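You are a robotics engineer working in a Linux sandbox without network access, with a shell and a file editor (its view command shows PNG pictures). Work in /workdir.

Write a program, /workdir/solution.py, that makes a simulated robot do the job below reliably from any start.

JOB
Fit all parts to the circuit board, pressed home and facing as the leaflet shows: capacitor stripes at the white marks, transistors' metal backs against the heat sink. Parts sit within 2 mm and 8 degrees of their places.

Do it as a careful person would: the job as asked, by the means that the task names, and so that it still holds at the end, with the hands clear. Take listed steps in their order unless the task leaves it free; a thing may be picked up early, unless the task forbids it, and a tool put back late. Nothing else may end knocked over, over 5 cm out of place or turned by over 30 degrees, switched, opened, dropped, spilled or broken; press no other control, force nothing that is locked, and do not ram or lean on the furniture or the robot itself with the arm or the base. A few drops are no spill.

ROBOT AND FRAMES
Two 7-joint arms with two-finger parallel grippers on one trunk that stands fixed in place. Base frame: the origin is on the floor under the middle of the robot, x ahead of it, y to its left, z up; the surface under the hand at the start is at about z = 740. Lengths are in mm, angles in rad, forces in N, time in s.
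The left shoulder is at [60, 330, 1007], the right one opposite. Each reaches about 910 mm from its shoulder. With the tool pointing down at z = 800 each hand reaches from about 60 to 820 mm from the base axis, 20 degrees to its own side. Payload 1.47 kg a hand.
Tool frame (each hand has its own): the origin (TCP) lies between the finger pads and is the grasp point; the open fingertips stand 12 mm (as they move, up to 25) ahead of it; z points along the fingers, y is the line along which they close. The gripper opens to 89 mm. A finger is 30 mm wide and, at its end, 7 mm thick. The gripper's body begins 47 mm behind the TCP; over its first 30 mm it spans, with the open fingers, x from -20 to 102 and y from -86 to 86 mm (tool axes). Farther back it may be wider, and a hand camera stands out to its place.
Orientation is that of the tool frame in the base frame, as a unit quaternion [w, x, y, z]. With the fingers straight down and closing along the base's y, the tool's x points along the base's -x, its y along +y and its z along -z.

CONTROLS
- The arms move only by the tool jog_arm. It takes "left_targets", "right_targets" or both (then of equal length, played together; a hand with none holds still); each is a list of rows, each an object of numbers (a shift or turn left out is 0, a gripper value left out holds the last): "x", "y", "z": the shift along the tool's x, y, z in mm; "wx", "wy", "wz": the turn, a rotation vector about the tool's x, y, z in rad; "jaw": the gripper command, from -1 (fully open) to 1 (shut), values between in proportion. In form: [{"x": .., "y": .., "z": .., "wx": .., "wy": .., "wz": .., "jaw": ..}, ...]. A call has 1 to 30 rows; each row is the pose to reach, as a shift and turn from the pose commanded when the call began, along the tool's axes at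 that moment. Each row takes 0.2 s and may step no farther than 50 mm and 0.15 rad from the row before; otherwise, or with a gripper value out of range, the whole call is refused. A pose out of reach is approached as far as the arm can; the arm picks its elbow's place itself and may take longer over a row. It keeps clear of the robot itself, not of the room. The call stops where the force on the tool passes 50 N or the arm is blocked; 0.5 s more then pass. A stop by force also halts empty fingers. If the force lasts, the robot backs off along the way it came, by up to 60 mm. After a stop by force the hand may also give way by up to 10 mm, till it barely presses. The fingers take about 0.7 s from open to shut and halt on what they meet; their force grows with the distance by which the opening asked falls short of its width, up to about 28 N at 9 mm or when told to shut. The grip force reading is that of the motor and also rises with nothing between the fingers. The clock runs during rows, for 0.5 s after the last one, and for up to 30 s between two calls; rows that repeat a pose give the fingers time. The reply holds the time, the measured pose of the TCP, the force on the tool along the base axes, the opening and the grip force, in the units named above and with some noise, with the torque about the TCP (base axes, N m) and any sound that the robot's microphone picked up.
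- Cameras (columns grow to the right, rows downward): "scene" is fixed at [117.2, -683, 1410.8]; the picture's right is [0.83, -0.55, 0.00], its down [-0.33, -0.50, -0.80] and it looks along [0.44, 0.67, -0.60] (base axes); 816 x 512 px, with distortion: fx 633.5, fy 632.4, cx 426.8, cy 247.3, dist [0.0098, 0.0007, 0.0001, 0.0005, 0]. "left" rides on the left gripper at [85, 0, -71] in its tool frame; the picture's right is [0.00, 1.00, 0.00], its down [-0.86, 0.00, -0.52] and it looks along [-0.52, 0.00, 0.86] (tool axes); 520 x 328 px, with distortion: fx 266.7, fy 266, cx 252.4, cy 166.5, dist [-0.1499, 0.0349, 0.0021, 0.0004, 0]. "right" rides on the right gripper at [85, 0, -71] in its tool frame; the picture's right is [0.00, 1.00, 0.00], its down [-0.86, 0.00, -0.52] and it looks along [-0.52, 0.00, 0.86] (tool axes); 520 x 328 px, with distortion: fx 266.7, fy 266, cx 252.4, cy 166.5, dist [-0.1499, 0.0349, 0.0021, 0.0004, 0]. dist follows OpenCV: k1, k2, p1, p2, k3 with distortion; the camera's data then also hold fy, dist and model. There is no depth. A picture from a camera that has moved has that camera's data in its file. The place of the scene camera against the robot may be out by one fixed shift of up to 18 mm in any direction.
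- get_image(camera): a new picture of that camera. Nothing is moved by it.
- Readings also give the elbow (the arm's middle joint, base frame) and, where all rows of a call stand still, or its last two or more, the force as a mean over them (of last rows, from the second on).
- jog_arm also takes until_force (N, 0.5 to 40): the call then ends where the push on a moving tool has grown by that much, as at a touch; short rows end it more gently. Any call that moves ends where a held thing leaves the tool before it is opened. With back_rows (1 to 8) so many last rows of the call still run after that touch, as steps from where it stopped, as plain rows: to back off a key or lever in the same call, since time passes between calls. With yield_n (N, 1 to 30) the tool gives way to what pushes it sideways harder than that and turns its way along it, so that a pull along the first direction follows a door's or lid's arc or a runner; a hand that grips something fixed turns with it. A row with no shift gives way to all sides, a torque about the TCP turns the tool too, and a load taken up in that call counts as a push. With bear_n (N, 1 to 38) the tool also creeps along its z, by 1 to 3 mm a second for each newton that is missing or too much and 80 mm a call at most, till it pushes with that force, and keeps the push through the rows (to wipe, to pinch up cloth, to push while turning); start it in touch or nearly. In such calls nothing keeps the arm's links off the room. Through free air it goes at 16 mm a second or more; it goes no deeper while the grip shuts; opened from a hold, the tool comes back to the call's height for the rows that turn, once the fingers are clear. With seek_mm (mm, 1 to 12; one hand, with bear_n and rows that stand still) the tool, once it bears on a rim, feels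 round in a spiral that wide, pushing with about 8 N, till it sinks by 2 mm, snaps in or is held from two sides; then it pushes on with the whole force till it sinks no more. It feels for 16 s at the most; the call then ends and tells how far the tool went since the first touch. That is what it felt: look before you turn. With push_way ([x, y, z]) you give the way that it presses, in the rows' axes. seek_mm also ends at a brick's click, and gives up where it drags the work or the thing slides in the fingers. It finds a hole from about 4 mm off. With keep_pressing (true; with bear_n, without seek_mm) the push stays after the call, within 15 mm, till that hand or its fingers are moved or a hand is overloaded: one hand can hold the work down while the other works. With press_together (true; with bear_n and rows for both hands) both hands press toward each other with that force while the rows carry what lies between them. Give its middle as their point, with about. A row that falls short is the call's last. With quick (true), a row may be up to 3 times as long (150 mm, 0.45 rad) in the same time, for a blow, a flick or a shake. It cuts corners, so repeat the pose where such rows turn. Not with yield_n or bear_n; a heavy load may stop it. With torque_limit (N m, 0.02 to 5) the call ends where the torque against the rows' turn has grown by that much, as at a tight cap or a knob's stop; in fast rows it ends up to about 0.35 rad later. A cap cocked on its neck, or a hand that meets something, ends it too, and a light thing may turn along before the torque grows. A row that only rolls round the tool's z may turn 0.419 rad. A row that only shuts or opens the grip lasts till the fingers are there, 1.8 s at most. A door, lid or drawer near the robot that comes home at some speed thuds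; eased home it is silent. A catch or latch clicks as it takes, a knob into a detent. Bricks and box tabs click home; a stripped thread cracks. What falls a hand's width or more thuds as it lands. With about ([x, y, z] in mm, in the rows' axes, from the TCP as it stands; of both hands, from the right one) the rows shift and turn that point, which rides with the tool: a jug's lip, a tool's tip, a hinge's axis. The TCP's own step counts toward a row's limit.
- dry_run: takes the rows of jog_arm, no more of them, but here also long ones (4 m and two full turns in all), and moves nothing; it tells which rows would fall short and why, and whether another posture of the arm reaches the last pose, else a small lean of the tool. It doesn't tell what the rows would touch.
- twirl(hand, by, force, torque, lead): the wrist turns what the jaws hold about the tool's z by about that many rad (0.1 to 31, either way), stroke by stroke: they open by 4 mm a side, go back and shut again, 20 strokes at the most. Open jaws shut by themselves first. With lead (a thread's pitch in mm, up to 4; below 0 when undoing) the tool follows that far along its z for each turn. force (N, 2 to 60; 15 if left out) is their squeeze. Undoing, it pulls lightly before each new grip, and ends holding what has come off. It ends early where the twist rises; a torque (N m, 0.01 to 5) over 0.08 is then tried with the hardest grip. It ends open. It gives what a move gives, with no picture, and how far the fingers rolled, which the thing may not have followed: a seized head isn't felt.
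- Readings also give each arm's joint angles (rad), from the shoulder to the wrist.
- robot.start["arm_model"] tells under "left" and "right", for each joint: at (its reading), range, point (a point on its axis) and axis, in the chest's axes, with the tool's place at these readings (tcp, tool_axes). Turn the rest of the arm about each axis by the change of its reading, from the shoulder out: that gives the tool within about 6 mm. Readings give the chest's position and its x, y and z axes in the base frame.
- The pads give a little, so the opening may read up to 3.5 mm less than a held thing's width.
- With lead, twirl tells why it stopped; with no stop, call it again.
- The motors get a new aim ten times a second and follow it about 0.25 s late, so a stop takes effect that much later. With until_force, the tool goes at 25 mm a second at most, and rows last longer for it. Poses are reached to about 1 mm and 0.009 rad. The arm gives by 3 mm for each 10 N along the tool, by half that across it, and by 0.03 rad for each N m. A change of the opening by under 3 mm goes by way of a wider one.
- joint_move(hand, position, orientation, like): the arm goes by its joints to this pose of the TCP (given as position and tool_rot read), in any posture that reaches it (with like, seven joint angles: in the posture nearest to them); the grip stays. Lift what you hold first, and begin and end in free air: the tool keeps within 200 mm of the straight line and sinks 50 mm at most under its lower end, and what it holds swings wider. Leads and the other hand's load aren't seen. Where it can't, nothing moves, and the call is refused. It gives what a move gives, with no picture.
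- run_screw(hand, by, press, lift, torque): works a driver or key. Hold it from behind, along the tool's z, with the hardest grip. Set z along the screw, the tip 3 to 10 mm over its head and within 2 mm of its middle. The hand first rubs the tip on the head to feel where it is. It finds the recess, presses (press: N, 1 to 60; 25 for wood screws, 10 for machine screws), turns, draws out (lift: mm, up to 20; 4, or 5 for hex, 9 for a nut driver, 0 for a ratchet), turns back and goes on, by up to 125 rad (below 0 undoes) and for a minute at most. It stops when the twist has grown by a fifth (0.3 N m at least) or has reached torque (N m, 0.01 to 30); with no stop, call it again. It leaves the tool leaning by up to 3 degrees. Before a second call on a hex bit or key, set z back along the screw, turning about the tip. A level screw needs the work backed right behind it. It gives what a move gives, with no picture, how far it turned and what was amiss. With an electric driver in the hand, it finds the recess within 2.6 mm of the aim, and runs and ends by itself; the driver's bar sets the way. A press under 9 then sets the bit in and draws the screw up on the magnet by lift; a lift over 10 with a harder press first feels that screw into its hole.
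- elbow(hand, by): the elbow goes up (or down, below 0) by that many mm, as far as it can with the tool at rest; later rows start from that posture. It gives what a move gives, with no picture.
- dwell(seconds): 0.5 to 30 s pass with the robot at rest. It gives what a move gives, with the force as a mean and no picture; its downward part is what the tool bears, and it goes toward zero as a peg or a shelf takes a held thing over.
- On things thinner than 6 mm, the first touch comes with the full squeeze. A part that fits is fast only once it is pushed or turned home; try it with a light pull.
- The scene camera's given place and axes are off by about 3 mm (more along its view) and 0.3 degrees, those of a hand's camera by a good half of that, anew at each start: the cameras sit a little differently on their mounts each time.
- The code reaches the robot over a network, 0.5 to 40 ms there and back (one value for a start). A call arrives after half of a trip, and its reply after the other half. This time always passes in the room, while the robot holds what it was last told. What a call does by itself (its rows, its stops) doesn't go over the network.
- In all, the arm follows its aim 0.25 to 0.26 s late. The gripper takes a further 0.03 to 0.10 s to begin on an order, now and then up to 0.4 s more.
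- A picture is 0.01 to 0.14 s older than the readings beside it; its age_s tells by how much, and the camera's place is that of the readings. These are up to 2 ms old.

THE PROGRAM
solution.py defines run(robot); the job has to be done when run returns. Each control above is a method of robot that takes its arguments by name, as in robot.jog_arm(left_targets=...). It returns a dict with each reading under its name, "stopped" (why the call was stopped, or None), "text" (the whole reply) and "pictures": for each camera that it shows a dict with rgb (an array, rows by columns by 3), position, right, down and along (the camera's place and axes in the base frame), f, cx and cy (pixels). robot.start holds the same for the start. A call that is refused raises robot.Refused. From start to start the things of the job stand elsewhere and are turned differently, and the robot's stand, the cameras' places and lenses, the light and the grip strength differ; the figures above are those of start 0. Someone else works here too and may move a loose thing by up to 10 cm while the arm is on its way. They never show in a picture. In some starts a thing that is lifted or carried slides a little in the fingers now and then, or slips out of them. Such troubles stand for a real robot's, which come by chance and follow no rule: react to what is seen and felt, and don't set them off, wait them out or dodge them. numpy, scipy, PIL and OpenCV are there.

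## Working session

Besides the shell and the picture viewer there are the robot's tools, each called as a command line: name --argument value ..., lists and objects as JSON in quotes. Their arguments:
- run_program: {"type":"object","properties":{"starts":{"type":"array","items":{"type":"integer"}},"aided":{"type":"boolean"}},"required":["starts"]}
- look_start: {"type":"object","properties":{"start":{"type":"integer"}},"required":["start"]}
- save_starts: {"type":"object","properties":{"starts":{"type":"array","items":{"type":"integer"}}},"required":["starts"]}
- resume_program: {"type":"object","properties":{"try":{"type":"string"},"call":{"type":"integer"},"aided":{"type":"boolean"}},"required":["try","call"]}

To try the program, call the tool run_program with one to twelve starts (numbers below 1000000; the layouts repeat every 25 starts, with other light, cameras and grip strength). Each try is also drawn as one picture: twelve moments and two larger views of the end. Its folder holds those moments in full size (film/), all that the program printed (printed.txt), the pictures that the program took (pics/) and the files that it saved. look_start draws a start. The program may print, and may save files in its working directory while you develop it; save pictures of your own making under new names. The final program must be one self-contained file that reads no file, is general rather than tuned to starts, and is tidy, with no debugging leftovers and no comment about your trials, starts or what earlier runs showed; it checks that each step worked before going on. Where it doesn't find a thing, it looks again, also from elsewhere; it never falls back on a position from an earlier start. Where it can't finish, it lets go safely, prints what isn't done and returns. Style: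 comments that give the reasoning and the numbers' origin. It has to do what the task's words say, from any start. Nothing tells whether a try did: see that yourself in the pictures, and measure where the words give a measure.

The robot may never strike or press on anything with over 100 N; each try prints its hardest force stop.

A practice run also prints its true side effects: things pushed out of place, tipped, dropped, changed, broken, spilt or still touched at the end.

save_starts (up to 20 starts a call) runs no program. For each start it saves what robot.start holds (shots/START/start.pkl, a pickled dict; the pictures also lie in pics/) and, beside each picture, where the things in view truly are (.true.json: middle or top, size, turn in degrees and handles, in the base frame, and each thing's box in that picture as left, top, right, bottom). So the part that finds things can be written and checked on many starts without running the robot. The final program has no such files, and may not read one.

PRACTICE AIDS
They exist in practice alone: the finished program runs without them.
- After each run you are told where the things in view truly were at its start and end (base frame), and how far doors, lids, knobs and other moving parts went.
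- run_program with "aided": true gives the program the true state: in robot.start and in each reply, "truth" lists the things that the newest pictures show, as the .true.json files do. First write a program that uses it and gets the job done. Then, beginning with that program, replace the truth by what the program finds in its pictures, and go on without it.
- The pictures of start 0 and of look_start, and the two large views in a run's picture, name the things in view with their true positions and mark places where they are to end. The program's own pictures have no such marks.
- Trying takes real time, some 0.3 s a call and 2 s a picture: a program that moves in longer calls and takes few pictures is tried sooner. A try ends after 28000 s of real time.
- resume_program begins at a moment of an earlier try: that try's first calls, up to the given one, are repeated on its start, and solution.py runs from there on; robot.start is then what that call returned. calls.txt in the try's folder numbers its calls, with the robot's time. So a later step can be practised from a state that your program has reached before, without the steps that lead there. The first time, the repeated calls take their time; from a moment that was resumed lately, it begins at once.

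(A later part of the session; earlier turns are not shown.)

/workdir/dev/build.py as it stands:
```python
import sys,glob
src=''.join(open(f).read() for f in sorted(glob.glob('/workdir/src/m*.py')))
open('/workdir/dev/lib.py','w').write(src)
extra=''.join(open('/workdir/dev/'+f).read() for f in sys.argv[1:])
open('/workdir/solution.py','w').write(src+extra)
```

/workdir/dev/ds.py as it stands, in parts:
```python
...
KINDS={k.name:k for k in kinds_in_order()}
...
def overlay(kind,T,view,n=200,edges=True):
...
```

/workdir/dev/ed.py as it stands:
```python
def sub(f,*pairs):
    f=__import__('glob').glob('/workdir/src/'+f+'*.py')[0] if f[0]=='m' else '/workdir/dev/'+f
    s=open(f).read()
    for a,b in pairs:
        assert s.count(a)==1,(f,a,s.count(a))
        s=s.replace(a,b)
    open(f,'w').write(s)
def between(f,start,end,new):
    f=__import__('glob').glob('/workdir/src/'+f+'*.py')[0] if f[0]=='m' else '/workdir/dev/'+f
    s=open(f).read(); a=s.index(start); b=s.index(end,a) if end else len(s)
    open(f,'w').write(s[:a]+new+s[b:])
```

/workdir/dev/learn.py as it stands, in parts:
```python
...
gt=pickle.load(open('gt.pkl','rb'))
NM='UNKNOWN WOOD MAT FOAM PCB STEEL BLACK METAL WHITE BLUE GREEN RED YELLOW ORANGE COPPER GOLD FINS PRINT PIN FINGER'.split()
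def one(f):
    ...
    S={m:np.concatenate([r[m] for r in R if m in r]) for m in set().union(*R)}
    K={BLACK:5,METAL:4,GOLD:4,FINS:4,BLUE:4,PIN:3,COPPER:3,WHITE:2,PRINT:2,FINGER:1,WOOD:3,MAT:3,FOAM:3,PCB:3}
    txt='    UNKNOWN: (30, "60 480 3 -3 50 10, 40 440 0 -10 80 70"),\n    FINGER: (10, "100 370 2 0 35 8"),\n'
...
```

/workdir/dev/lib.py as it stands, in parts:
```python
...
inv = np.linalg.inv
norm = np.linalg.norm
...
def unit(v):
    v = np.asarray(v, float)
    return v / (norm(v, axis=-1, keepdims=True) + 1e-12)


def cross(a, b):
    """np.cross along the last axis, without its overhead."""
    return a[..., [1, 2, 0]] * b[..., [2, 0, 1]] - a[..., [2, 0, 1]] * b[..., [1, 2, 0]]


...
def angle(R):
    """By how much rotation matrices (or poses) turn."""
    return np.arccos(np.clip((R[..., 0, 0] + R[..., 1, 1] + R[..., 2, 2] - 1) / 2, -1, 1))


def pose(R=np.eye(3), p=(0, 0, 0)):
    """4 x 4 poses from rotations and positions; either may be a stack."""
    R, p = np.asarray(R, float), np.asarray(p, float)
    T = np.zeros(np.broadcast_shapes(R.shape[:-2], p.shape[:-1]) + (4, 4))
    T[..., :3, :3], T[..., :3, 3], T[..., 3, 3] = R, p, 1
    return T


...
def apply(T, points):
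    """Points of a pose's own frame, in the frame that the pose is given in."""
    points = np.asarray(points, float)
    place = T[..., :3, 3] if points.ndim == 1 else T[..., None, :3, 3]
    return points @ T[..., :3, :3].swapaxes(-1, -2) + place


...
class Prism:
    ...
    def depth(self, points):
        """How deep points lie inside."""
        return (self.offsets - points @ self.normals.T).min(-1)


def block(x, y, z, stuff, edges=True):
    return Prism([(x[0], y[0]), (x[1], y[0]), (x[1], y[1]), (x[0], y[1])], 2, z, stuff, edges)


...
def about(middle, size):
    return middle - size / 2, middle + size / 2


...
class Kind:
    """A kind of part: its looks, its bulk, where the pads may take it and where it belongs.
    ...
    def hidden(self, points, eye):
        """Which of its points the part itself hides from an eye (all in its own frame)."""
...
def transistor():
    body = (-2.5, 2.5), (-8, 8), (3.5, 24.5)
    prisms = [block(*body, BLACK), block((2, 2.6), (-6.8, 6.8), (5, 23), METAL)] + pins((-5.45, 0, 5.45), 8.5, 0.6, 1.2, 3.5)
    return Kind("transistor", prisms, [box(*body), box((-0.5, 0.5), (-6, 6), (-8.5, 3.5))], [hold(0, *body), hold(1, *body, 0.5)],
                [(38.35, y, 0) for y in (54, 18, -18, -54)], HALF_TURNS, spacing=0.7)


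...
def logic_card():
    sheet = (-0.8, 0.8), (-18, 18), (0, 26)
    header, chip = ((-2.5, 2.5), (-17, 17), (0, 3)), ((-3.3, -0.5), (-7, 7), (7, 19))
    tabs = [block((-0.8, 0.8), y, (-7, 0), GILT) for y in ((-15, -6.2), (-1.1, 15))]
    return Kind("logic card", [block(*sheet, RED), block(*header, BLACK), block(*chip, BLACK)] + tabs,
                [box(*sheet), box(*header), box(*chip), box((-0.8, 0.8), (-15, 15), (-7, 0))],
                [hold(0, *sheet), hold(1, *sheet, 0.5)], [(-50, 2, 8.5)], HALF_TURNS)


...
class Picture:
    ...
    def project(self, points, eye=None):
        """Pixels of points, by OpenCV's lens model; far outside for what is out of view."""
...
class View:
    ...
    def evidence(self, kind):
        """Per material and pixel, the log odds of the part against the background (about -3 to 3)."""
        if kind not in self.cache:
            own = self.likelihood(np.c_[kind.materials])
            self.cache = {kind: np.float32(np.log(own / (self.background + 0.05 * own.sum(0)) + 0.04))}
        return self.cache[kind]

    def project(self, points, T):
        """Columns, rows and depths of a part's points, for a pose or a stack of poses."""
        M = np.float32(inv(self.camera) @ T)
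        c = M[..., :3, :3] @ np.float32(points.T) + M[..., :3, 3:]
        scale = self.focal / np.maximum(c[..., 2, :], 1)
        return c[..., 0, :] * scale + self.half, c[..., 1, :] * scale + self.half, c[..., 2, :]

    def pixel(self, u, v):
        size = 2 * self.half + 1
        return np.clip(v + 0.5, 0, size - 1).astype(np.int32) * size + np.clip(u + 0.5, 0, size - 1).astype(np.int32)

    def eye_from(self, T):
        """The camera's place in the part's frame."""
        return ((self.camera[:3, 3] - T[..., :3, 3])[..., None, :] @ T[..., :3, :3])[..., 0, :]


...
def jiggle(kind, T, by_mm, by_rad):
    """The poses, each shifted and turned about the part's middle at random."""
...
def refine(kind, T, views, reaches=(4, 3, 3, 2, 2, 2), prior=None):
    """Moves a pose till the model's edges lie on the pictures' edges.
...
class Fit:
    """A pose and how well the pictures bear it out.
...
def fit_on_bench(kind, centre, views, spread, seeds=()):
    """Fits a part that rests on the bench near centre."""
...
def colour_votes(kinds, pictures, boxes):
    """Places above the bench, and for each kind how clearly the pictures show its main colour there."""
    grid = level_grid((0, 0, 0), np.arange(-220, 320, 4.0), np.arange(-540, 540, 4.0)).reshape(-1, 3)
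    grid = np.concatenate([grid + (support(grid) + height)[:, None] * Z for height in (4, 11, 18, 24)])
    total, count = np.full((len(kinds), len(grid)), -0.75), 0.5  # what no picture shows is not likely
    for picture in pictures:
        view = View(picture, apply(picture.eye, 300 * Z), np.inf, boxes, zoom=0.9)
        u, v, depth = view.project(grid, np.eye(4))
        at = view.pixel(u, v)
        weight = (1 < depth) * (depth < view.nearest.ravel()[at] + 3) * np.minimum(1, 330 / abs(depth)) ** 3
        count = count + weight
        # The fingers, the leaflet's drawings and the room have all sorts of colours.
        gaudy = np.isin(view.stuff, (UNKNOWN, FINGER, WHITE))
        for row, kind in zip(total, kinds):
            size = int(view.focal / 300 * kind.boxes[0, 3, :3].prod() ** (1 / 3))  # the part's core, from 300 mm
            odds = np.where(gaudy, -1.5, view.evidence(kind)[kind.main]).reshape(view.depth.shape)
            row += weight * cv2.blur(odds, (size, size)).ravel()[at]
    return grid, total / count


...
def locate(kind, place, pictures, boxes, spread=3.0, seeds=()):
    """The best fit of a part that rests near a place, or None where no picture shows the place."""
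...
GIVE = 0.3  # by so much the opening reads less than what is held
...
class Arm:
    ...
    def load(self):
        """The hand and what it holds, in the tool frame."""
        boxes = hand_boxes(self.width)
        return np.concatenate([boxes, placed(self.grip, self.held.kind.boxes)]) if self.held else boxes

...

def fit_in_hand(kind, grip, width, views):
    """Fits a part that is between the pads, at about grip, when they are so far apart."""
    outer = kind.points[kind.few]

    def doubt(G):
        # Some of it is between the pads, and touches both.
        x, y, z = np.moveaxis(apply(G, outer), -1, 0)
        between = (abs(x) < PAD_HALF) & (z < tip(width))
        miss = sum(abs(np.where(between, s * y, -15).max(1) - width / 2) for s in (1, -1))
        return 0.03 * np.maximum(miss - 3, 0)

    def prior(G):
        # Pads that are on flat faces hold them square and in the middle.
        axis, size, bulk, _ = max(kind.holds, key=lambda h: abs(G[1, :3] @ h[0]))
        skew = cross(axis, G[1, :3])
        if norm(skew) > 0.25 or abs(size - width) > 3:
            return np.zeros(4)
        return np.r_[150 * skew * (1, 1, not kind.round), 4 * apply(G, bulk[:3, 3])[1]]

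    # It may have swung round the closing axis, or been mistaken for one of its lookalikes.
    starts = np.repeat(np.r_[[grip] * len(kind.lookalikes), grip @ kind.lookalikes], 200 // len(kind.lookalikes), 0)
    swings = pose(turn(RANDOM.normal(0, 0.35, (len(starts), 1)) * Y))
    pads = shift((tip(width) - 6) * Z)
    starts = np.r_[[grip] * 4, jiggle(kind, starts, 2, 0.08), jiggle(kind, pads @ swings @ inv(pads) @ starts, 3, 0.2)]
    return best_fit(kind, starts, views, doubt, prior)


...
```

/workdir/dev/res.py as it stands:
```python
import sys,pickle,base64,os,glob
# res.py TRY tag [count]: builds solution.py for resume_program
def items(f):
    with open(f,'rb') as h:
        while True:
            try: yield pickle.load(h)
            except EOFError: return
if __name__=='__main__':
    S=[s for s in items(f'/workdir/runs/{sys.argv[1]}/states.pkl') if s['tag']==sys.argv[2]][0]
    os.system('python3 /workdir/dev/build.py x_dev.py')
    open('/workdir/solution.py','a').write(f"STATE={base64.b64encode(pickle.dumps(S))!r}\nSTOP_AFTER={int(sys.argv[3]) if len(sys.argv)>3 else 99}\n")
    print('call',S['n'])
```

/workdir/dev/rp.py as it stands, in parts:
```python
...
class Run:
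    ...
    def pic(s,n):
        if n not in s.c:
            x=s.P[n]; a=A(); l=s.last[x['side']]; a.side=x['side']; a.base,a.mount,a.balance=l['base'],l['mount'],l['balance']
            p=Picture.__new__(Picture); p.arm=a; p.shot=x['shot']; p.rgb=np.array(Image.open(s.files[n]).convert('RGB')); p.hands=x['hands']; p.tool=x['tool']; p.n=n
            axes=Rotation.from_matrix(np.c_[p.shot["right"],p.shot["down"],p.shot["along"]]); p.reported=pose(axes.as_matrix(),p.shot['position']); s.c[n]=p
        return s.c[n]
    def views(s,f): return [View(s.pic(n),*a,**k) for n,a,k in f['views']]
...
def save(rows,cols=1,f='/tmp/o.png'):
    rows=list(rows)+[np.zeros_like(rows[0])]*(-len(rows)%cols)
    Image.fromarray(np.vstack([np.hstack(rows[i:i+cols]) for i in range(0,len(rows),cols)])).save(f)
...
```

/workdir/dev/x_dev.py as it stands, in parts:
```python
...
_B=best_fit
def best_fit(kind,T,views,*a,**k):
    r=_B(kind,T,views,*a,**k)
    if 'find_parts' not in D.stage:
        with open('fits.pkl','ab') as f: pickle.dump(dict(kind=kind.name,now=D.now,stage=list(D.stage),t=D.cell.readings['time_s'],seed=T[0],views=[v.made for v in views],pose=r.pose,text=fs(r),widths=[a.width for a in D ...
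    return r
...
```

View /tmp/o.png

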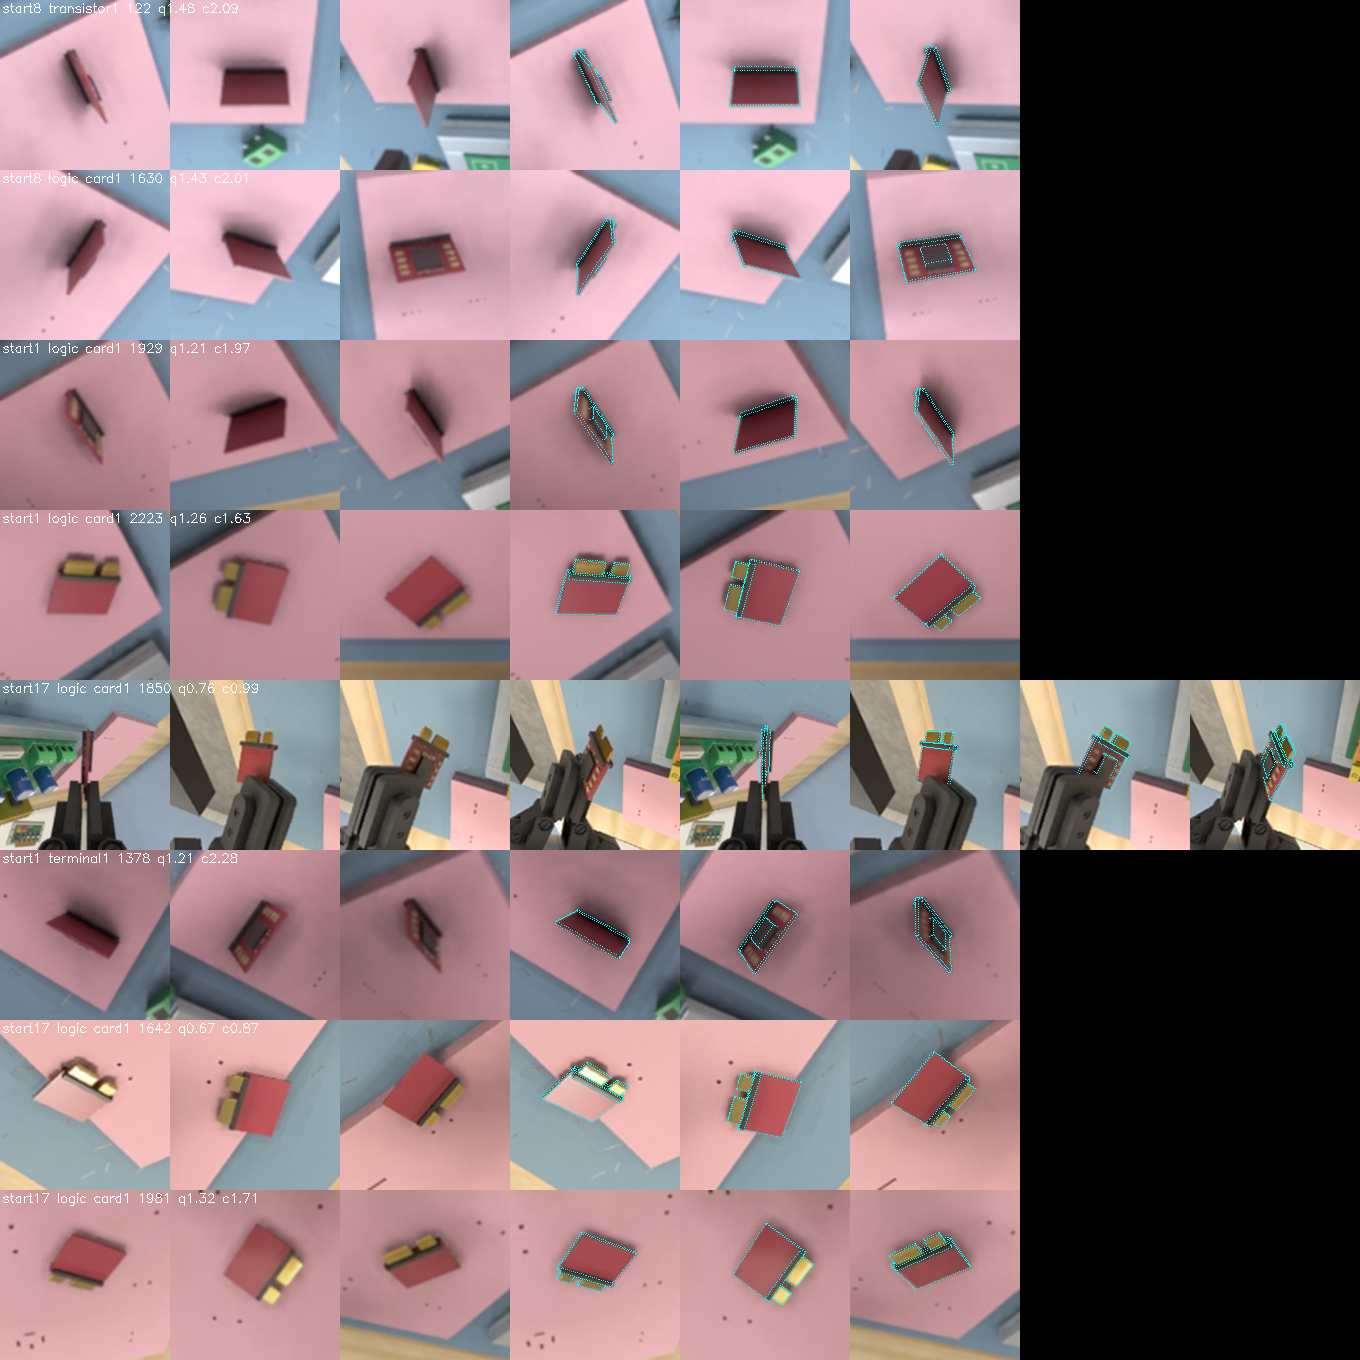

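```bash
cd /workdir/dev; export OMP_NUM_THREADS=1 OPENBLAS_NUM_THREADS=1; cat > tex.py <<'E'
from rp import *
def cases(kind):
    for d in sorted(glob.glob('/workdir/runs/*/gt.pkl')):
        r=Run(d.split('/')[3]); gt=pickle.load(open(d,'rb'))
        for i,f in enumerate(r.fits):
            if f['kind']==kind and isinstance(gt[i],np.ndarray):
                V=r.views(f)
                if 'inspect' in f['stage']: V=refine(KINDS[kind],gt[i],V,(2,2))[1]
                for v in V: yield gt[i],v
def tex(C,o,a,b,ra,rb,s=8):
    A,B=np.meshgrid(np.arange(*ra,1/s),np.arange(rb[1],rb[0],-1/s)); P=(o+A[...,None]*a+B[...,None]*b).reshape(-1,3); n=np.cross(a,b); ims=[]
    for T,v in C:
        if unit(v.eye_from(T)-o)@n<0.45: continue
        u,w,d=v.project(P,T); im=cv2.remap(v.rgb,np.float32(u).reshape(A.shape),np.float32(w).reshape(A.shape),cv2.INTER_CUBIC)
        im[(d>v.depth.ravel()[v.pixel(u,w)]+3).reshape(A.shape)]=np.nan; ims.append(im)
    im=np.nan_to_num(np.nanmedian(ims,0)); im=(255*(np.clip(im,0,255)/255)**0.7).astype(np.uint8)
    for x in range(int(np.ceil(ra[0]/5))*5,ra[1],5): im[::4,int((x-ra[0])*s)]=(0,255,255) if x else (255,255,0)
    for x in range(int(np.ceil(rb[0]/5))*5+5,rb[1],5): im[int((rb[1]-x)*s),::4]=(0,255,255) if x else (255,255,0)
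    print(len(ims)); return im
if __name__=='__main__':
    C=list(cases('logic card')); a=[tex(C,-0.8*X,-Y,Z,(-22,22),(-12,30)),tex(C,-3*X,-Y,Z,(-22,22),(-12,30)),tex(C,0.8*X,Y,Z,(-22,22),(-12,30))]
    C=list(cases('transistor')); a+=[tex(C,-2.5*X,-Y,Z,(-14,14),(-12,30)),tex(C,2.5*X,Y,Z,(-14,14),(-12,30))]
    Image.fromarray(np.hstack(a)).save('/tmp/o.png')
E
python3 tex.py 2>&1 | grep -v Warn
```

```text
10
10
60
78
56
```

View /tmp/o.png

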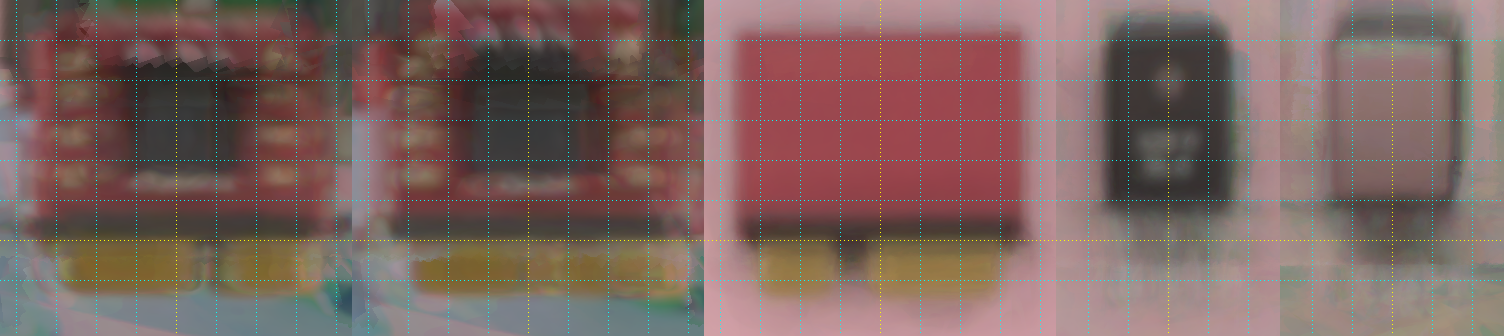

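```bash
cd /workdir/dev; export OMP_NUM_THREADS=1 OPENBLAS_NUM_THREADS=1; python3 - <<'E'
from ed import *
sub('m2',("(-6.8, 6.8), (5, 23), METAL)","(-6.8, 6.8), (4.7, 24.3), METAL)"),
("((-3.3, -0.5), (-7, 7), (7, 19))","((-3.3, -0.5), (-7, 7), (8.3, 22.3))"),
('''    return Kind("logic card", [block(*sheet, RED), block(*header, BLACK), block(*chip, BLACK)] + tabs,''',
'''    pads = [block((-1.1, -0.5), about(y, 4.4), about(z, 2.4), GILT, False) for y in (-12.7, 12.7) for z in (8.2, 13, 17.8, 22.6)]
    return Kind("logic card", [block(*sheet, RED), block(*header, BLACK), block(*chip, BLACK)] + tabs + pads,'''))
E
python3 build.py x_dev.py
cat > learn2.py <<'E'
# colour samples from full runs with gt.pkl -> extra_RUN.pkl
from rp import *
import multiprocessing as mp, collections
def one(d):
    r=Run(d.split('/')[3]); gt=pickle.load(open(d,'rb')); S=collections.defaultdict(list); seen=set()
    for i,f in enumerate(r.fits):
        T=gt[i]; k=KINDS[f['kind']]
        if not isinstance(T,np.ndarray) or not f['now'].startswith(k.name): continue
        V=r.views(f)
        if 'inspect' in f['stage']: V=refine(k,T,V,(2,2))[1]
        if Fit(k,T,V).outline<0.3: continue
        for v in V:
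            F=np.c_[v.features.reshape(-1,3),v.detail]
            eye=v.eye_from(T); w=k.areas*(unit(eye-k.points)*k.normals).sum(1)
            u,vv,dep=v.project(k.points,T); at=v.pixel(u,vv)
            j=np.flatnonzero((w>0)&(dep<v.nearest.ravel()[at]+1.5)); j=j[~k.hidden(k.points[j],eye)]
            for l,m in enumerate(k.materials):
                a=j[k.layers[j]==l]; S[m].append(np.c_[F[at[a]],w[a]/(w[j].sum()+30)**0.5])
        r.c.clear()
    out={m:np.float32(np.concatenate(x)) for m,x in S.items()}
    pickle.dump(out,open(f'/workdir/dev/extra_{r.name}.pkl','wb')); return len(out)
if __name__=='__main__':
    with mp.Pool(2) as P: print(P.map(one,[d for a in sys.argv[1:] for d in sorted(glob.glob(f'/workdir/runs/{a}_*/gt.pkl'))]))
E
python3 learn2.py 016 && sed -i 's/PRINT PIN FINGER/PRINT PIN GILT FINGER/; s/K={BLACK:5,METAL:4,GOLD:4,FINS:4,BLUE:4,PIN:3,COPPER:3,WHITE:2,/K={BLACK:5,METAL:5,GOLD:5,FINS:4,BLUE:4,RED:4,GREEN:4,YELLOW:4,ORANGE:4,GILT:3,PIN:4,COPPER:3,WHITE:3,/' learn.py && time python3 learn.py && python3 build.py x_dev.py
```

```text
[14, 14, 14, 14, 11, 14]
WOOD 458105; MAT 327848; FOAM 449728; PCB 195272; STEEL 98555; BLACK 517086; METAL 81382; WHITE 130852; BLUE 389673; GREEN 181939; RED 92875; YELLOW 102578; ORANGE 101239; COPPER 85276; GOLD 127517; FINS 135687; PRINT 11478; PIN 67002; GILT 17546;     UNKNOWN: (30, "60 480 3 -3 50 10, 40 440 0 -10 80 70"),
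    FINGER: (10, "100 370 2 0 35 8"),
    WOOD: (4, "88 465 19 -30 26 5, 9 394 19 -29 34 6, 3 384 28 -42 40 6"),
    MAT: (4, "95 462 -20 13 24 4, 3 388 -19 14 21 5, 2 426 6 4 41 11"),
    FOAM: (4, "93 494 35 5 22 4, 6 415 35 6 24 6, 1 402 9 6 38 11"),
    PCB: (16, "54 425 -74 -46 20 9, 28 444 -47 -36 26 8, 18 489 -19 -19 32 9"),
    STEEL: (4, "87 500 0 -2 33 5, 10 449 -12 4 36 8, 3 416 -41 -27 41 16"),
    BLACK: (19, "55 387 4 -2 46 8, 16 403 30 3 55 6, 15 377 -11 -5 51 14, 8 360 24 -16 46 20, 6 377 -44 -37 47 12"),
    METAL: (40, "43 459 36 2 24 4, 28 472 -3 -9 41 9, 15 428 -32 -29 38 9, 10 403 -60 -44 28 10, 5 479 20 1 23 6"),
    WHITE: (29, "78 502 1 1 31 6, 16 435 -5 11 34 18, 6 445 17 -26 24 6"),
    BLUE: (17, "38 417 -23 53 22 9, 27 406 0 37 38 13, 23 447 6 12 42 16, 12 361 -64 34 37 28"),
    GREEN: (21, "41 442 -70 -51 28 7, 34 430 -50 -39 45 9, 16 438 -29 -25 49 14, 9 370 -75 -51 28 13"),
    RED: (12, "37 409 93 11 36 6, 26 411 76 7 34 7, 21 421 56 1 50 9, 17 454 31 -4 52 11"),
    YELLOW: (21, "37 473 15 -113 26 9, 25 463 15 -79 38 10, 24 471 9 -32 55 14, 13 426 16 -148 42 13"),
    ORANGE: (16, "44 453 57 -64 22 8, 24 446 47 -39 37 9, 21 422 60 -92 36 11, 11 468 23 -11 48 12"),
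    COPPER: (62, "62 430 32 -68 32 15, 26 367 50 -68 37 22, 13 414 22 -23 44 18"),
    GOLD: (7, "61 461 25 -84 22 5, 14 459 21 -68 34 7, 13 438 38 -54 26 18, 9 393 18 -99 26 24, 4 521 8 -45 23 11"),
    FINS: (76, "37 446 23 -63 33 8, 25 350 41 -125 26 17, 21 397 33 -89 29 12, 17 442 24 -39 50 17"),
    PRINT: (89, "95 452 1 -3 43 4, 5 383 11 -13 31 10"),
    PIN: (51, "57 476 3 -5 40 8, 21 460 14 -14 30 13, 13 419 -9 -20 35 30, 9 409 -3 4 54 13"),
    GILT: (41, "55 438 25 -24 41 16, 39 442 23 -66 34 10, 5 536 3 -28 21 10"),

real	0m49.540s
user	1m2.286s
sys	0m1.473s
```

```bash
cd /workdir/dev; export OMP_NUM_THREADS=1 OPENBLAS_NUM_THREADS=1; python3 - <<'E'
from ed import *
sub('m2',("(-7, 0), GILT) for y in ((-15, -6.2)","(-7, 0), GOLD) for y in ((-15, -6.2)"))
sub('m4',("np.minimum(1, 330 / abs(depth)) ** 3","(330 / np.maximum(depth, 330)) ** 3"))
E
python3 build.py x_dev.py; cat > t11.py <<'E'
from t_srch import *
rows=[]
for name in sys.argv[1:]:
    for r,g,k,boxes,lost in cases(name):
        if not any(n==k.name for n,c,t in lost): continue
        pics=[r.pic(n) for n in g]; grid,votes=colour_votes([k],pics,boxes)
        v=votes[0].reshape(4,270,135).max(0).T[::-1,::-1]; im=cv2.applyColorMap(np.uint8(np.clip((v+2.5)/4.5,0,1)*255),cv2.COLORMAP_TURBO)[...,::-1]; im=cv2.resize(im,None,fx=1.6,fy=1.6).copy()
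        for n,c,t in lost: cv2.circle(im,(int((540-c[1])*.4),int((320-c[0])*.4)),12,(255,255,255) if n==k.name else (0,0,0),1)
        cv2.putText(im,f'{name[4:]} {g[0]} {k.name}',(2,12),0,0.42,(255,255,255),1); rows.append(im); r.c.clear()
save(rows[:18],3); print(len(rows))
E
time python3 t11.py 016_start22 016_start18 016_start17 016_start14
```

```text
21
real	1m45.524s
user	1m37.495s
sys	0m7.578s
```

View /tmp/o.png

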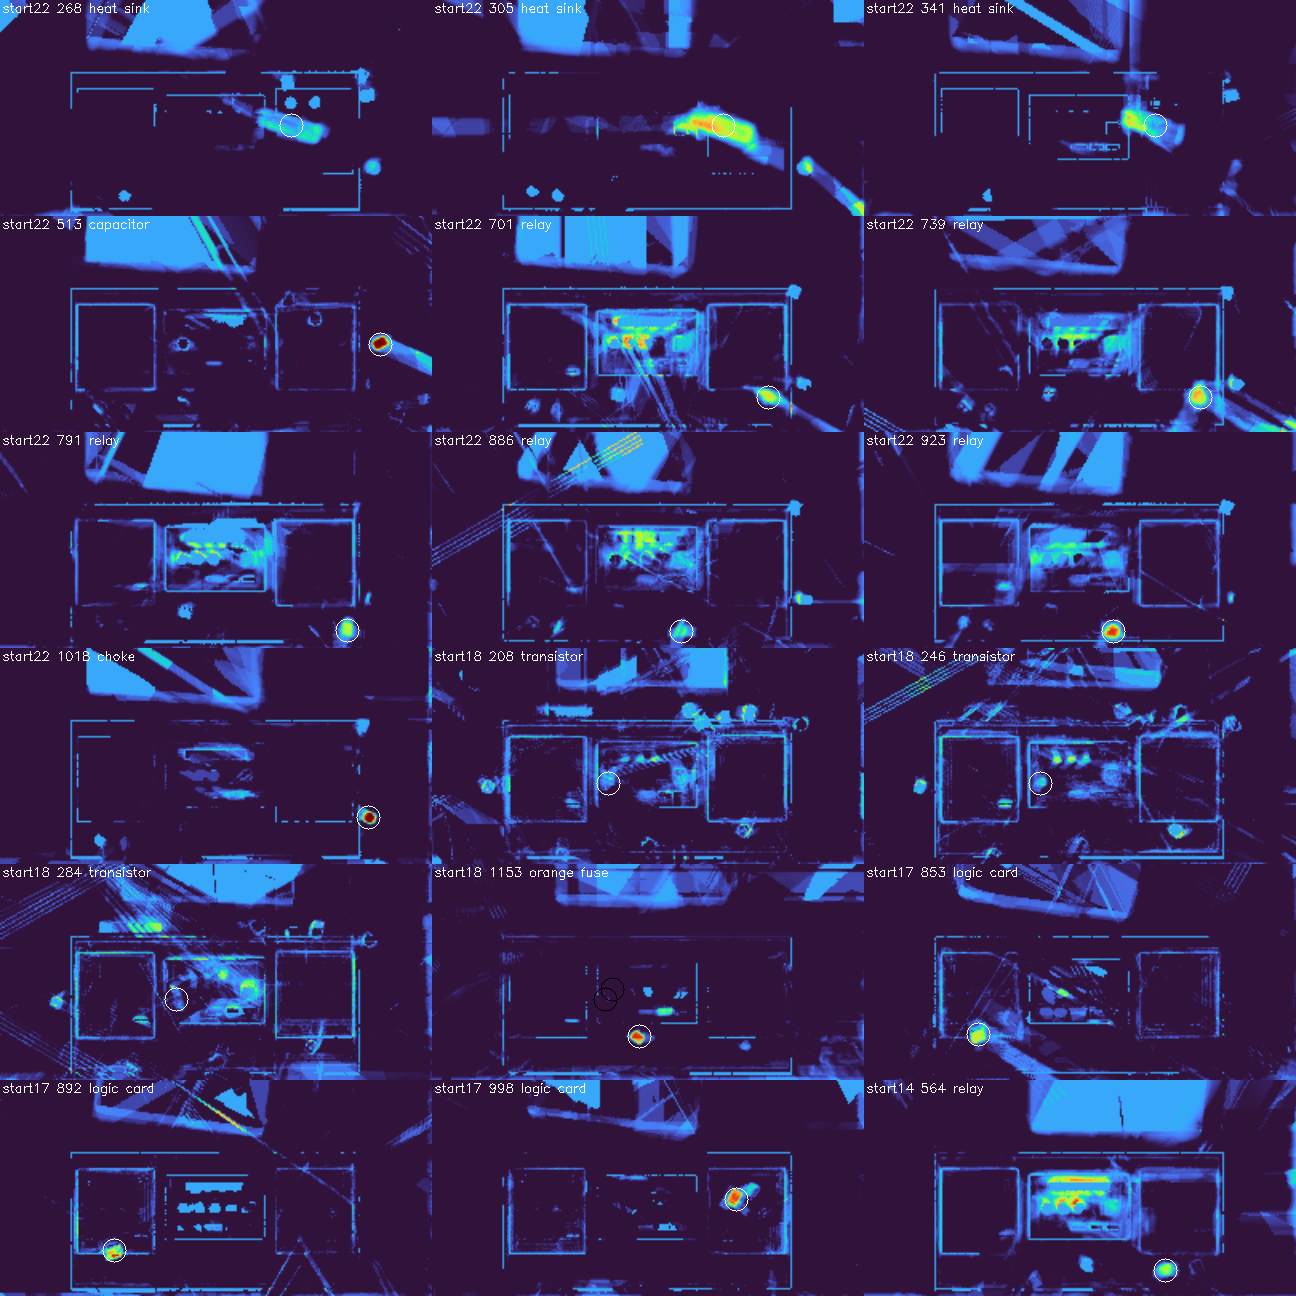

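```bash
cd /workdir/dev; export OMP_NUM_THREADS=1 OPENBLAS_NUM_THREADS=1; cat > t11.py <<'E'
from t_srch import *
rows=[]
for r,g,k,boxes,lost in cases('016_start18'):
    if g[0] not in (208,246,284): continue
    pics=[r.pic(n) for n in g]; c=[c for n,c,t in lost if n==k.name][0]; print(lost)
    f=locate(k,c,pics,boxes); print(f.colours,f.outline,apply(f.pose,k.middle))
    ev=[cv2.resize(cv2.applyColorMap(np.uint8(np.clip((v.evidence(k)[k.main].reshape(v.depth.shape)+3)/6,0,1)*255),cv2.COLORMAP_TURBO)[...,::-1],(170,170)) for v in f.views]
    ims=[overlay(k,f.pose,v,170,False) for v in f.views]+ev; ims+=[0*ims[0]]*(8-len(ims))
    rows.append(np.hstack(ims))
save(rows)
E
time python3 t11.py
```

```text
[('transistor', array([-18., 100.,   2.]), 90)]
[ 0.1  0.2  0.4 -0.4] 0.5521326268006567 [-17.1  94.6   2.9]
[('transistor', array([-18., 100.,   2.]), 90)]
[0.2 0.8 0.6 0. ] 0.5145133693786276 [-17.9  94.5   3.9]
[('transistor', array([-18., 100.,   2.]), 90)]
[0.  0.7] 0.7086644930005339 [-18.1  93.9   1.5]
real	0m7.686s
user	0m7.271s
sys	0m0.385s
```

View /tmp/o.png

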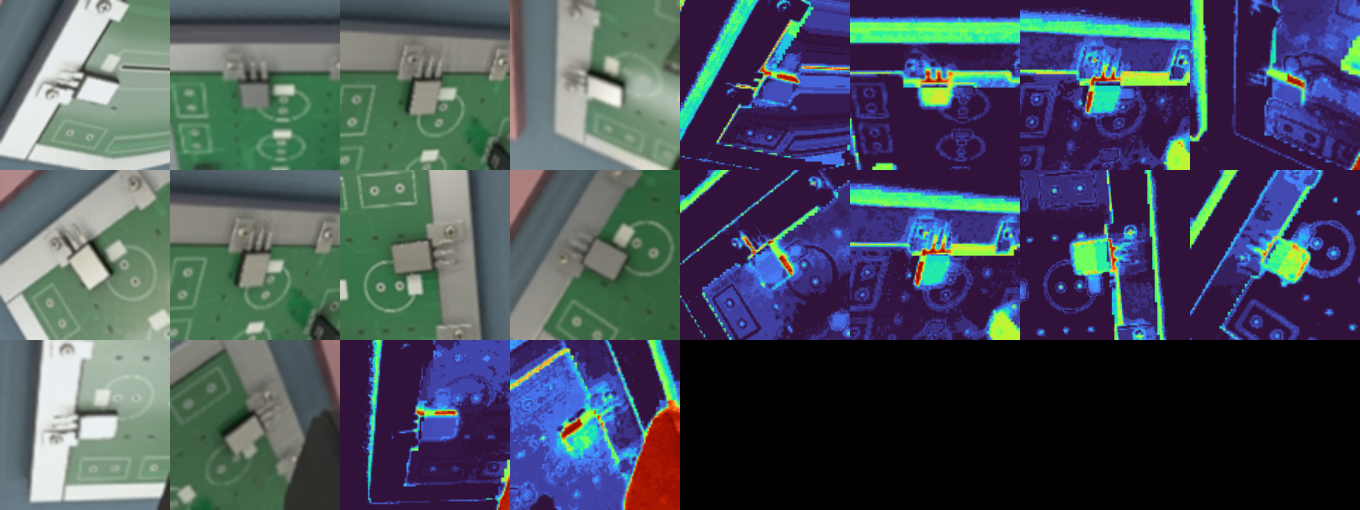

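```bash
cd /workdir/dev; export OMP_NUM_THREADS=1 OPENBLAS_NUM_THREADS=1; python3 - <<'E'
from ed import *
sub('m8',('''def fit_in_hand(kind, grip, width, views):
    """Fits a part that is between the pads, at about grip, when they are so far apart."""''',
'''def fit_in_hand(kind, grip, lead, width, views):
    """Fits a part that is between the pads, at about grip, when they are so far apart.

    lead tells how sure earlier looks were of the way it faces: the pads may hide all its marks.
    """'''),
('''        return 0.03 * np.maximum(miss - 3, 0)
''','''        turned = np.minimum(1, angle(inv(grip) @ G) / 2) ** 2
        return 0.03 * np.maximum(miss - 3, 0) + np.clip(lead, 5, SURE) * turned / kind.areas.sum()
'''))
sub('m4',('''def best_fit(''','''SURE = 80.0  # a pose that leads its lookalikes by this score is beyond doubt


def best_fit('''))
E
python3 build.py x_dev.py; cat > t_re.py <<'E'
# replays all logged fits against gt: t_re.py [kind] [stage]
from rp import *
import multiprocessing as mp, lib
KF=sys.argv[1] if len(sys.argv)>1 else ''; SF=sys.argv[2] if len(sys.argv)>2 else ''
def one(d):
    r=Run(d.split('/')[3]); gt=pickle.load(open(d,'rb')); out=[]
    for i,f in enumerate(r.fits):
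        T=gt[i]; k=KINDS[f['kind']]; st=[s for s in ('inspect','check_fitted','look_at') if s in f['stage']][0]
        if isinstance(T,str) or KF not in k.name or SF not in st or not f['now'].startswith(k.name): continue
        V=r.views(f); t0=time.time(); lib.RANDOM=np.random.default_rng(i)
        if st=='inspect':
            if T is None: continue
            w=f['widths'][r.P[f['views'][0][0]]['side']=='right']+GIVE
            fit=fit_in_hand(k,jiggle(k,T[None],1.5,0.06)[0],80*(k.name=='transistor'),w,V)
        else: fit=fit_on_bench(k,f['views'][0][1][0],V,3,[] if st=='look_at' or T is None else [T])
        e=(np.nan,np.nan) if T is None else (norm(apply(fit.pose,k.middle)-apply(T,k.middle)),min(np.degrees(angle(inv(T)@fit.pose@W)) for W in k.ways))
        out.append((r.name,f['t'],k.name,st,e,fit.colour,fit.outline,fit.lead,time.time()-t0)); r.c.clear()
    return out
if __name__=='__main__':
    with mp.Pool(2) as P: res=sum(P.map(one,sorted(glob.glob('/workdir/runs/*/gt.pkl')),1),[])
    pickle.dump(res,open('/tmp/re.pkl','wb')); pc=lambda v:' '.join(f'{x:.2f}' if abs(x)<10 else f'{x:.0f}' for x in np.percentile(v,[0,10,50]))
    for st in ('look_at','inspect','check_fitted'):
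      for name in KINDS:
        r=[x for x in res if x[2]==name and x[3]==st]; ok=[x for x in r if x[4][0]<2.5 and x[4][1]<8]
        if ok: print(f"{st[:5]} {name:12s} {len(ok)}/{len(r)} c {pc([x[5] for x in ok])} o {pc([x[6] for x in ok])} lead {pc([min(999,x[7]) for x in ok])} err {np.mean([x[4] for x in ok],0)}")
        for x in r:
            if not any(x is y for y in ok): print('       ',x[0],x[1],name,np.round(x[4]),f'c{x[5]:.2f} o{x[6]:.2f} {x[7]:.0f}')
E
time python3 t_re.py
```

```text
look_ transistor   42/51 c 0.22 0.38 0.97 o 0.44 0.47 0.54 lead 98 135 178 err [0.3 2.4]
        016_start1 285.7 transistor [nan nan] c1.78 o0.22 9
        016_start1 496.3 transistor [ 14. 118.] c-0.29 o0.33 74
        016_start1 511.5 transistor [nan nan] c0.49 o0.43 30
        016_start1 534.3 transistor [nan nan] c-0.48 o0.25 4
        016_start1 579.8 transistor [nan nan] c0.53 o0.13 52
        016_start14 490.8 transistor [ 10. 175.] c0.42 o0.21 98
        016_start14 490.8 transistor [ 1. 14.] c1.37 o0.48 383
        016_start8 313.8 transistor [ 4. 39.] c1.31 o0.40 183
        016_start8 426.6 transistor [nan nan] c-0.02 o0.39 -55
look_ heat sink    16/16 c 2.17 2.22 2.64 o 0.45 0.45 0.47 lead 21 85 239 err [0.1 1. ]
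look_ capacitor    25/26 c 1.72 1.91 2.04 o 0.38 0.42 0.48 lead 38 105 224 err [0.5 2.2]
        016_start1 1055.5 capacitor [  4. 180.] c1.43 o0.31 351
look_ relay        9/10 c 0.64 0.67 1.08 o 0.43 0.45 0.47 lead 72 73 128 err [0.2 1.6]
        016_start14 1087.7 relay [ 3. 48.] c-0.47 o0.07 62
look_ choke        12/12 c 1.70 1.71 1.83 o 0.41 0.43 0.46 lead 292 337 442 err [0.5 2.1]
look_ terminal     13/13 c 2.00 2.02 2.15 o 0.43 0.44 0.54 lead 103 124 256 err [0.1 1. ]
look_ yellow fuse  7/8 c 2.48 2.49 2.58 o 0.46 0.47 0.55 lead 547 590 686 err [0.1 1.5]
        016_start18 1797.4 yellow fuse [ 3. 18.] c2.27 o0.32 527
look_ orange fuse  8/9 c 2.50 2.53 2.57 o 0.42 0.46 0.51 lead 463 587 695 err [0.1 0.6]
        016_start1 1762.4 orange fuse [nan nan] c-1.85 o0.11 36
look_ logic card   14/19 c 1.16 1.37 2.03 o 0.44 0.49 0.54 lead 753 789 999 err [0.2 1. ]
        016_start1 2001.1 logic card [15. 56.] c0.85 o0.24 471
        016_start14 2042.0 logic card [12. 56.] c0.13 o0.32 435
        016_start14 2154.8 logic card [nan nan] c-0.29 o0.12 254
        016_start17 1642.2 logic card [18. 58.] c-0.04 o0.19 157
        016_start17 1892.2 logic card [13. 61.] c0.29 o0.34 103
inspe transistor   12/29 c 1.00 1.06 1.65 o 0.31 0.38 0.43 lead 1.53 25 78 err [1.3 3.3]
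        016_start1 173.1 transistor [ 8. 22.] c1.42 o0.28 28
        016_start1 233.1 transistor [3. 9.] c1.76 o0.36 28
        016_start1 350.6 transistor [4. 0.] c1.52 o0.30 30
        016_start1 451.4 transistor [ 4. 17.] c1.29 o0.28 116
        016_start14 226.1 transistor [3. 2.] c1.57 o0.38 0
        016_start14 405.8 transistor [7. 9.] c1.63 o0.29 75
        016_start14 447.8 transistor [ 6. 13.] c1.52 o0.28 74
        016_start17 254.3 transistor [ 9. 19.] c1.30 o0.37 13
        016_start17 330.0 transistor [6. 2.] c1.73 o0.29 61
        016_start17 408.4 transistor [ 6. 34.] c1.58 o0.34 23
        016_start18 149.3 transistor [4. 8.] c1.97 o0.38 6
        016_start18 223.2 transistor [10. 23.] c1.53 o0.34 10
        016_start22 146.8 transistor [18. 15.] c1.56 o0.28 25
        016_start22 288.1 transistor [ 8. 24.] c1.25 o0.30 60
        016_start22 355.7 transistor [3. 2.] c0.85 o0.39 166
        016_start8 152.0 transistor [ 9. 10.] c1.67 o0.41 87
        016_start8 542.2 transistor [ 6. 15.] c1.86 o0.42 9
inspe heat sink    9/9 c 1.67 1.83 2.14 o 0.45 0.50 0.57 lead 167 226 301 err [0.5 0.2]
inspe capacitor    27/30 c 1.43 1.59 1.94 o 0.38 0.43 0.51 lead 62 117 256 err [1.  4.2]
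        016_start1 915.6 capacitor [1. 9.] c1.74 o0.35 92
        016_start17 574.8 capacitor [3. 4.] c1.78 o0.49 218
        016_start17 619.9 capacitor [3. 6.] c1.90 o0.44 157
inspe relay        9/11 c 0.95 1.29 1.46 o 0.30 0.34 0.51 lead -102 37 161 err [0.7 1.5]
        016_start18 1153.8 relay [3. 6.] c1.65 o0.28 111
        016_start22 1535.6 relay [ 3. 13.] c1.66 o0.31 58
inspe choke        10/10 c 1.36 1.43 1.81 o 0.39 0.40 0.47 lead 239 297 416 err [1.1 1.8]
inspe terminal     23/24 c 1.27 1.60 1.92 o 0.29 0.43 0.53 lead 210 244 349 err [0.5 0.7]
        016_start18 1552.7 terminal [4. 3.] c1.51 o0.35 83
inspe yellow fuse  15/15 c 0.65 1.24 1.64 o 0.30 0.34 0.46 lead -156 145 242 err [0.6 1.1]
inspe orange fuse  13/14 c 1.29 1.53 1.96 o 0.39 0.40 0.47 lead 165 185 290 err [0.9 1.9]
        016_start18 2153.8 orange fuse [3. 3.] c1.72 o0.52 213
inspe logic card   11/11 c 0.93 1.10 1.51 o 0.39 0.42 0.50 lead 339 349 503 err [0.8 1.9]
check transistor   21/22 c 0.43 0.93 1.39 o 0.44 0.45 0.52 lead 81 98 145 err [0.6 3. ]
        016_start18 326.2 transistor [ 2. 10.] c1.59 o0.45 182
check heat sink    4/5 c 2.00 2.02 2.15 o 0.52 0.52 0.60 lead 397 398 411 err [0.1 0.3]
        016_start18 668.3 heat sink [4. 1.] c2.07 o0.57 422
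check capacitor    19/19 c 1.70 1.81 2.04 o 0.46 0.47 0.52 lead 116 136 247 err [0.2 2.5]
check relay        6/6 c 1.56 1.60 1.76 o 0.41 0.42 0.46 lead 45 49 66 err [0.3 1.2]
check choke        5/5 c 2.39 2.41 2.52 o 0.43 0.43 0.52 lead 210 227 340 err [0.6 3. ]
check terminal     10/12 c 0.69 0.79 1.03 o 0.47 0.48 0.53 lead 65 80 134 err [0.3 1.8]
        016_start1 1583.3 terminal [  3. 179.] c1.00 o0.41 59
        016_start17 1253.7 terminal [  4. 128.] c0.95 o0.24 112
check yellow fuse  5/5 c 1.41 1.41 1.49 o 0.38 0.40 0.46 lead 150 153 292 err [0.2 1.3]
check orange fuse  5/5 c 1.44 1.49 1.56 o 0.40 0.42 0.47 lead 223 235 262 err [0.3 1.6]
check logic card   2/2 c 1.86 1.87 1.92 o 0.49 0.50 0.52 lead 372 377 397 err [0.3 0.8]
real	4m11.424s
user	8m4.648s
sys	0m2.749s
```

```bash
cd /workdir/dev; export OMP_NUM_THREADS=1 OPENBLAS_NUM_THREADS=1; cat > t_one.py <<'E'
# t_one.py size run:t ... : refit and draw raw+fit, evidence+truth
from rp import *
import lib
n=int(sys.argv[1]); rows=[]
for a in sys.argv[2:]:
    name,t=a.split(':'); r=Run(name if '_' in name else '016_start'+name); gt=pickle.load(open(r.dir+'/gt.pkl','rb'))
    i,f=[(i,f) for i,f in enumerate(r.fits) if abs(f['t']-float(t))<1.1 and f['now'].startswith(f['kind'])][-1]; T=gt[i]; k=KINDS[f['kind']]; V=r.views(f); lib.RANDOM=np.random.default_rng(i)
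    if 'inspect' in f['stage']:
        w=f['widths'][r.P[f['views'][0][0]]['side']=='right']+GIVE; fit=fit_in_hand(k,jiggle(k,T[None],1.5,0.06)[0],80*(k.name=='transistor'),w,V)
    else: fit=fit_on_bench(k,f['views'][0][1][0],V,3)
    ims=[overlay(k,fit.pose,v,n) for v in fit.views]; ims+=[0*ims[0]]*(4-len(ims))
    G=Fit(k,*refine(k,T,V,(2,2))) if isinstance(T,np.ndarray) else fit
    print(a,f'fit {fit.score:.0f} c{fit.colour:.2f} o{fit.outline:.2f} | true {G.score:.0f} c{G.colour:.2f} o{G.outline:.2f}')
    for v in G.views:
        e=v.evidence(k)[k.main].reshape(v.depth.shape); v.rgb=np.float32(np.clip((e+3)/6,0,1)[...,None]*[255,255,255]); v.rgb[v.stuff.reshape(e.shape)==FINGER]*=(1,.6,.6); v.rgb+=(v.stuff.reshape(e.shape)==FINGER)[...,None]*[40,0,0]; ims.append(overlay(k,G.pose,v,n))
    rows.append(np.hstack(ims+[0*ims[0]]*(8-len(ims))))
save(rows)
E
python3 t_one.py 180 1:173 17:254 18:223 22:147 22:288
```

```text
1:173 fit 190 c1.42 o0.28 | true 170 c1.48 o0.30
17:254 fit 199 c1.30 o0.37 | true 81 c0.38 o0.44
18:223 fit 244 c1.53 o0.34 | true 254 c1.86 o0.50
22:147 fit 187 c1.56 o0.28 | true 141 c1.32 o0.43
22:288 fit 160 c1.25 o0.30 | true 221 c1.14 o0.45
```

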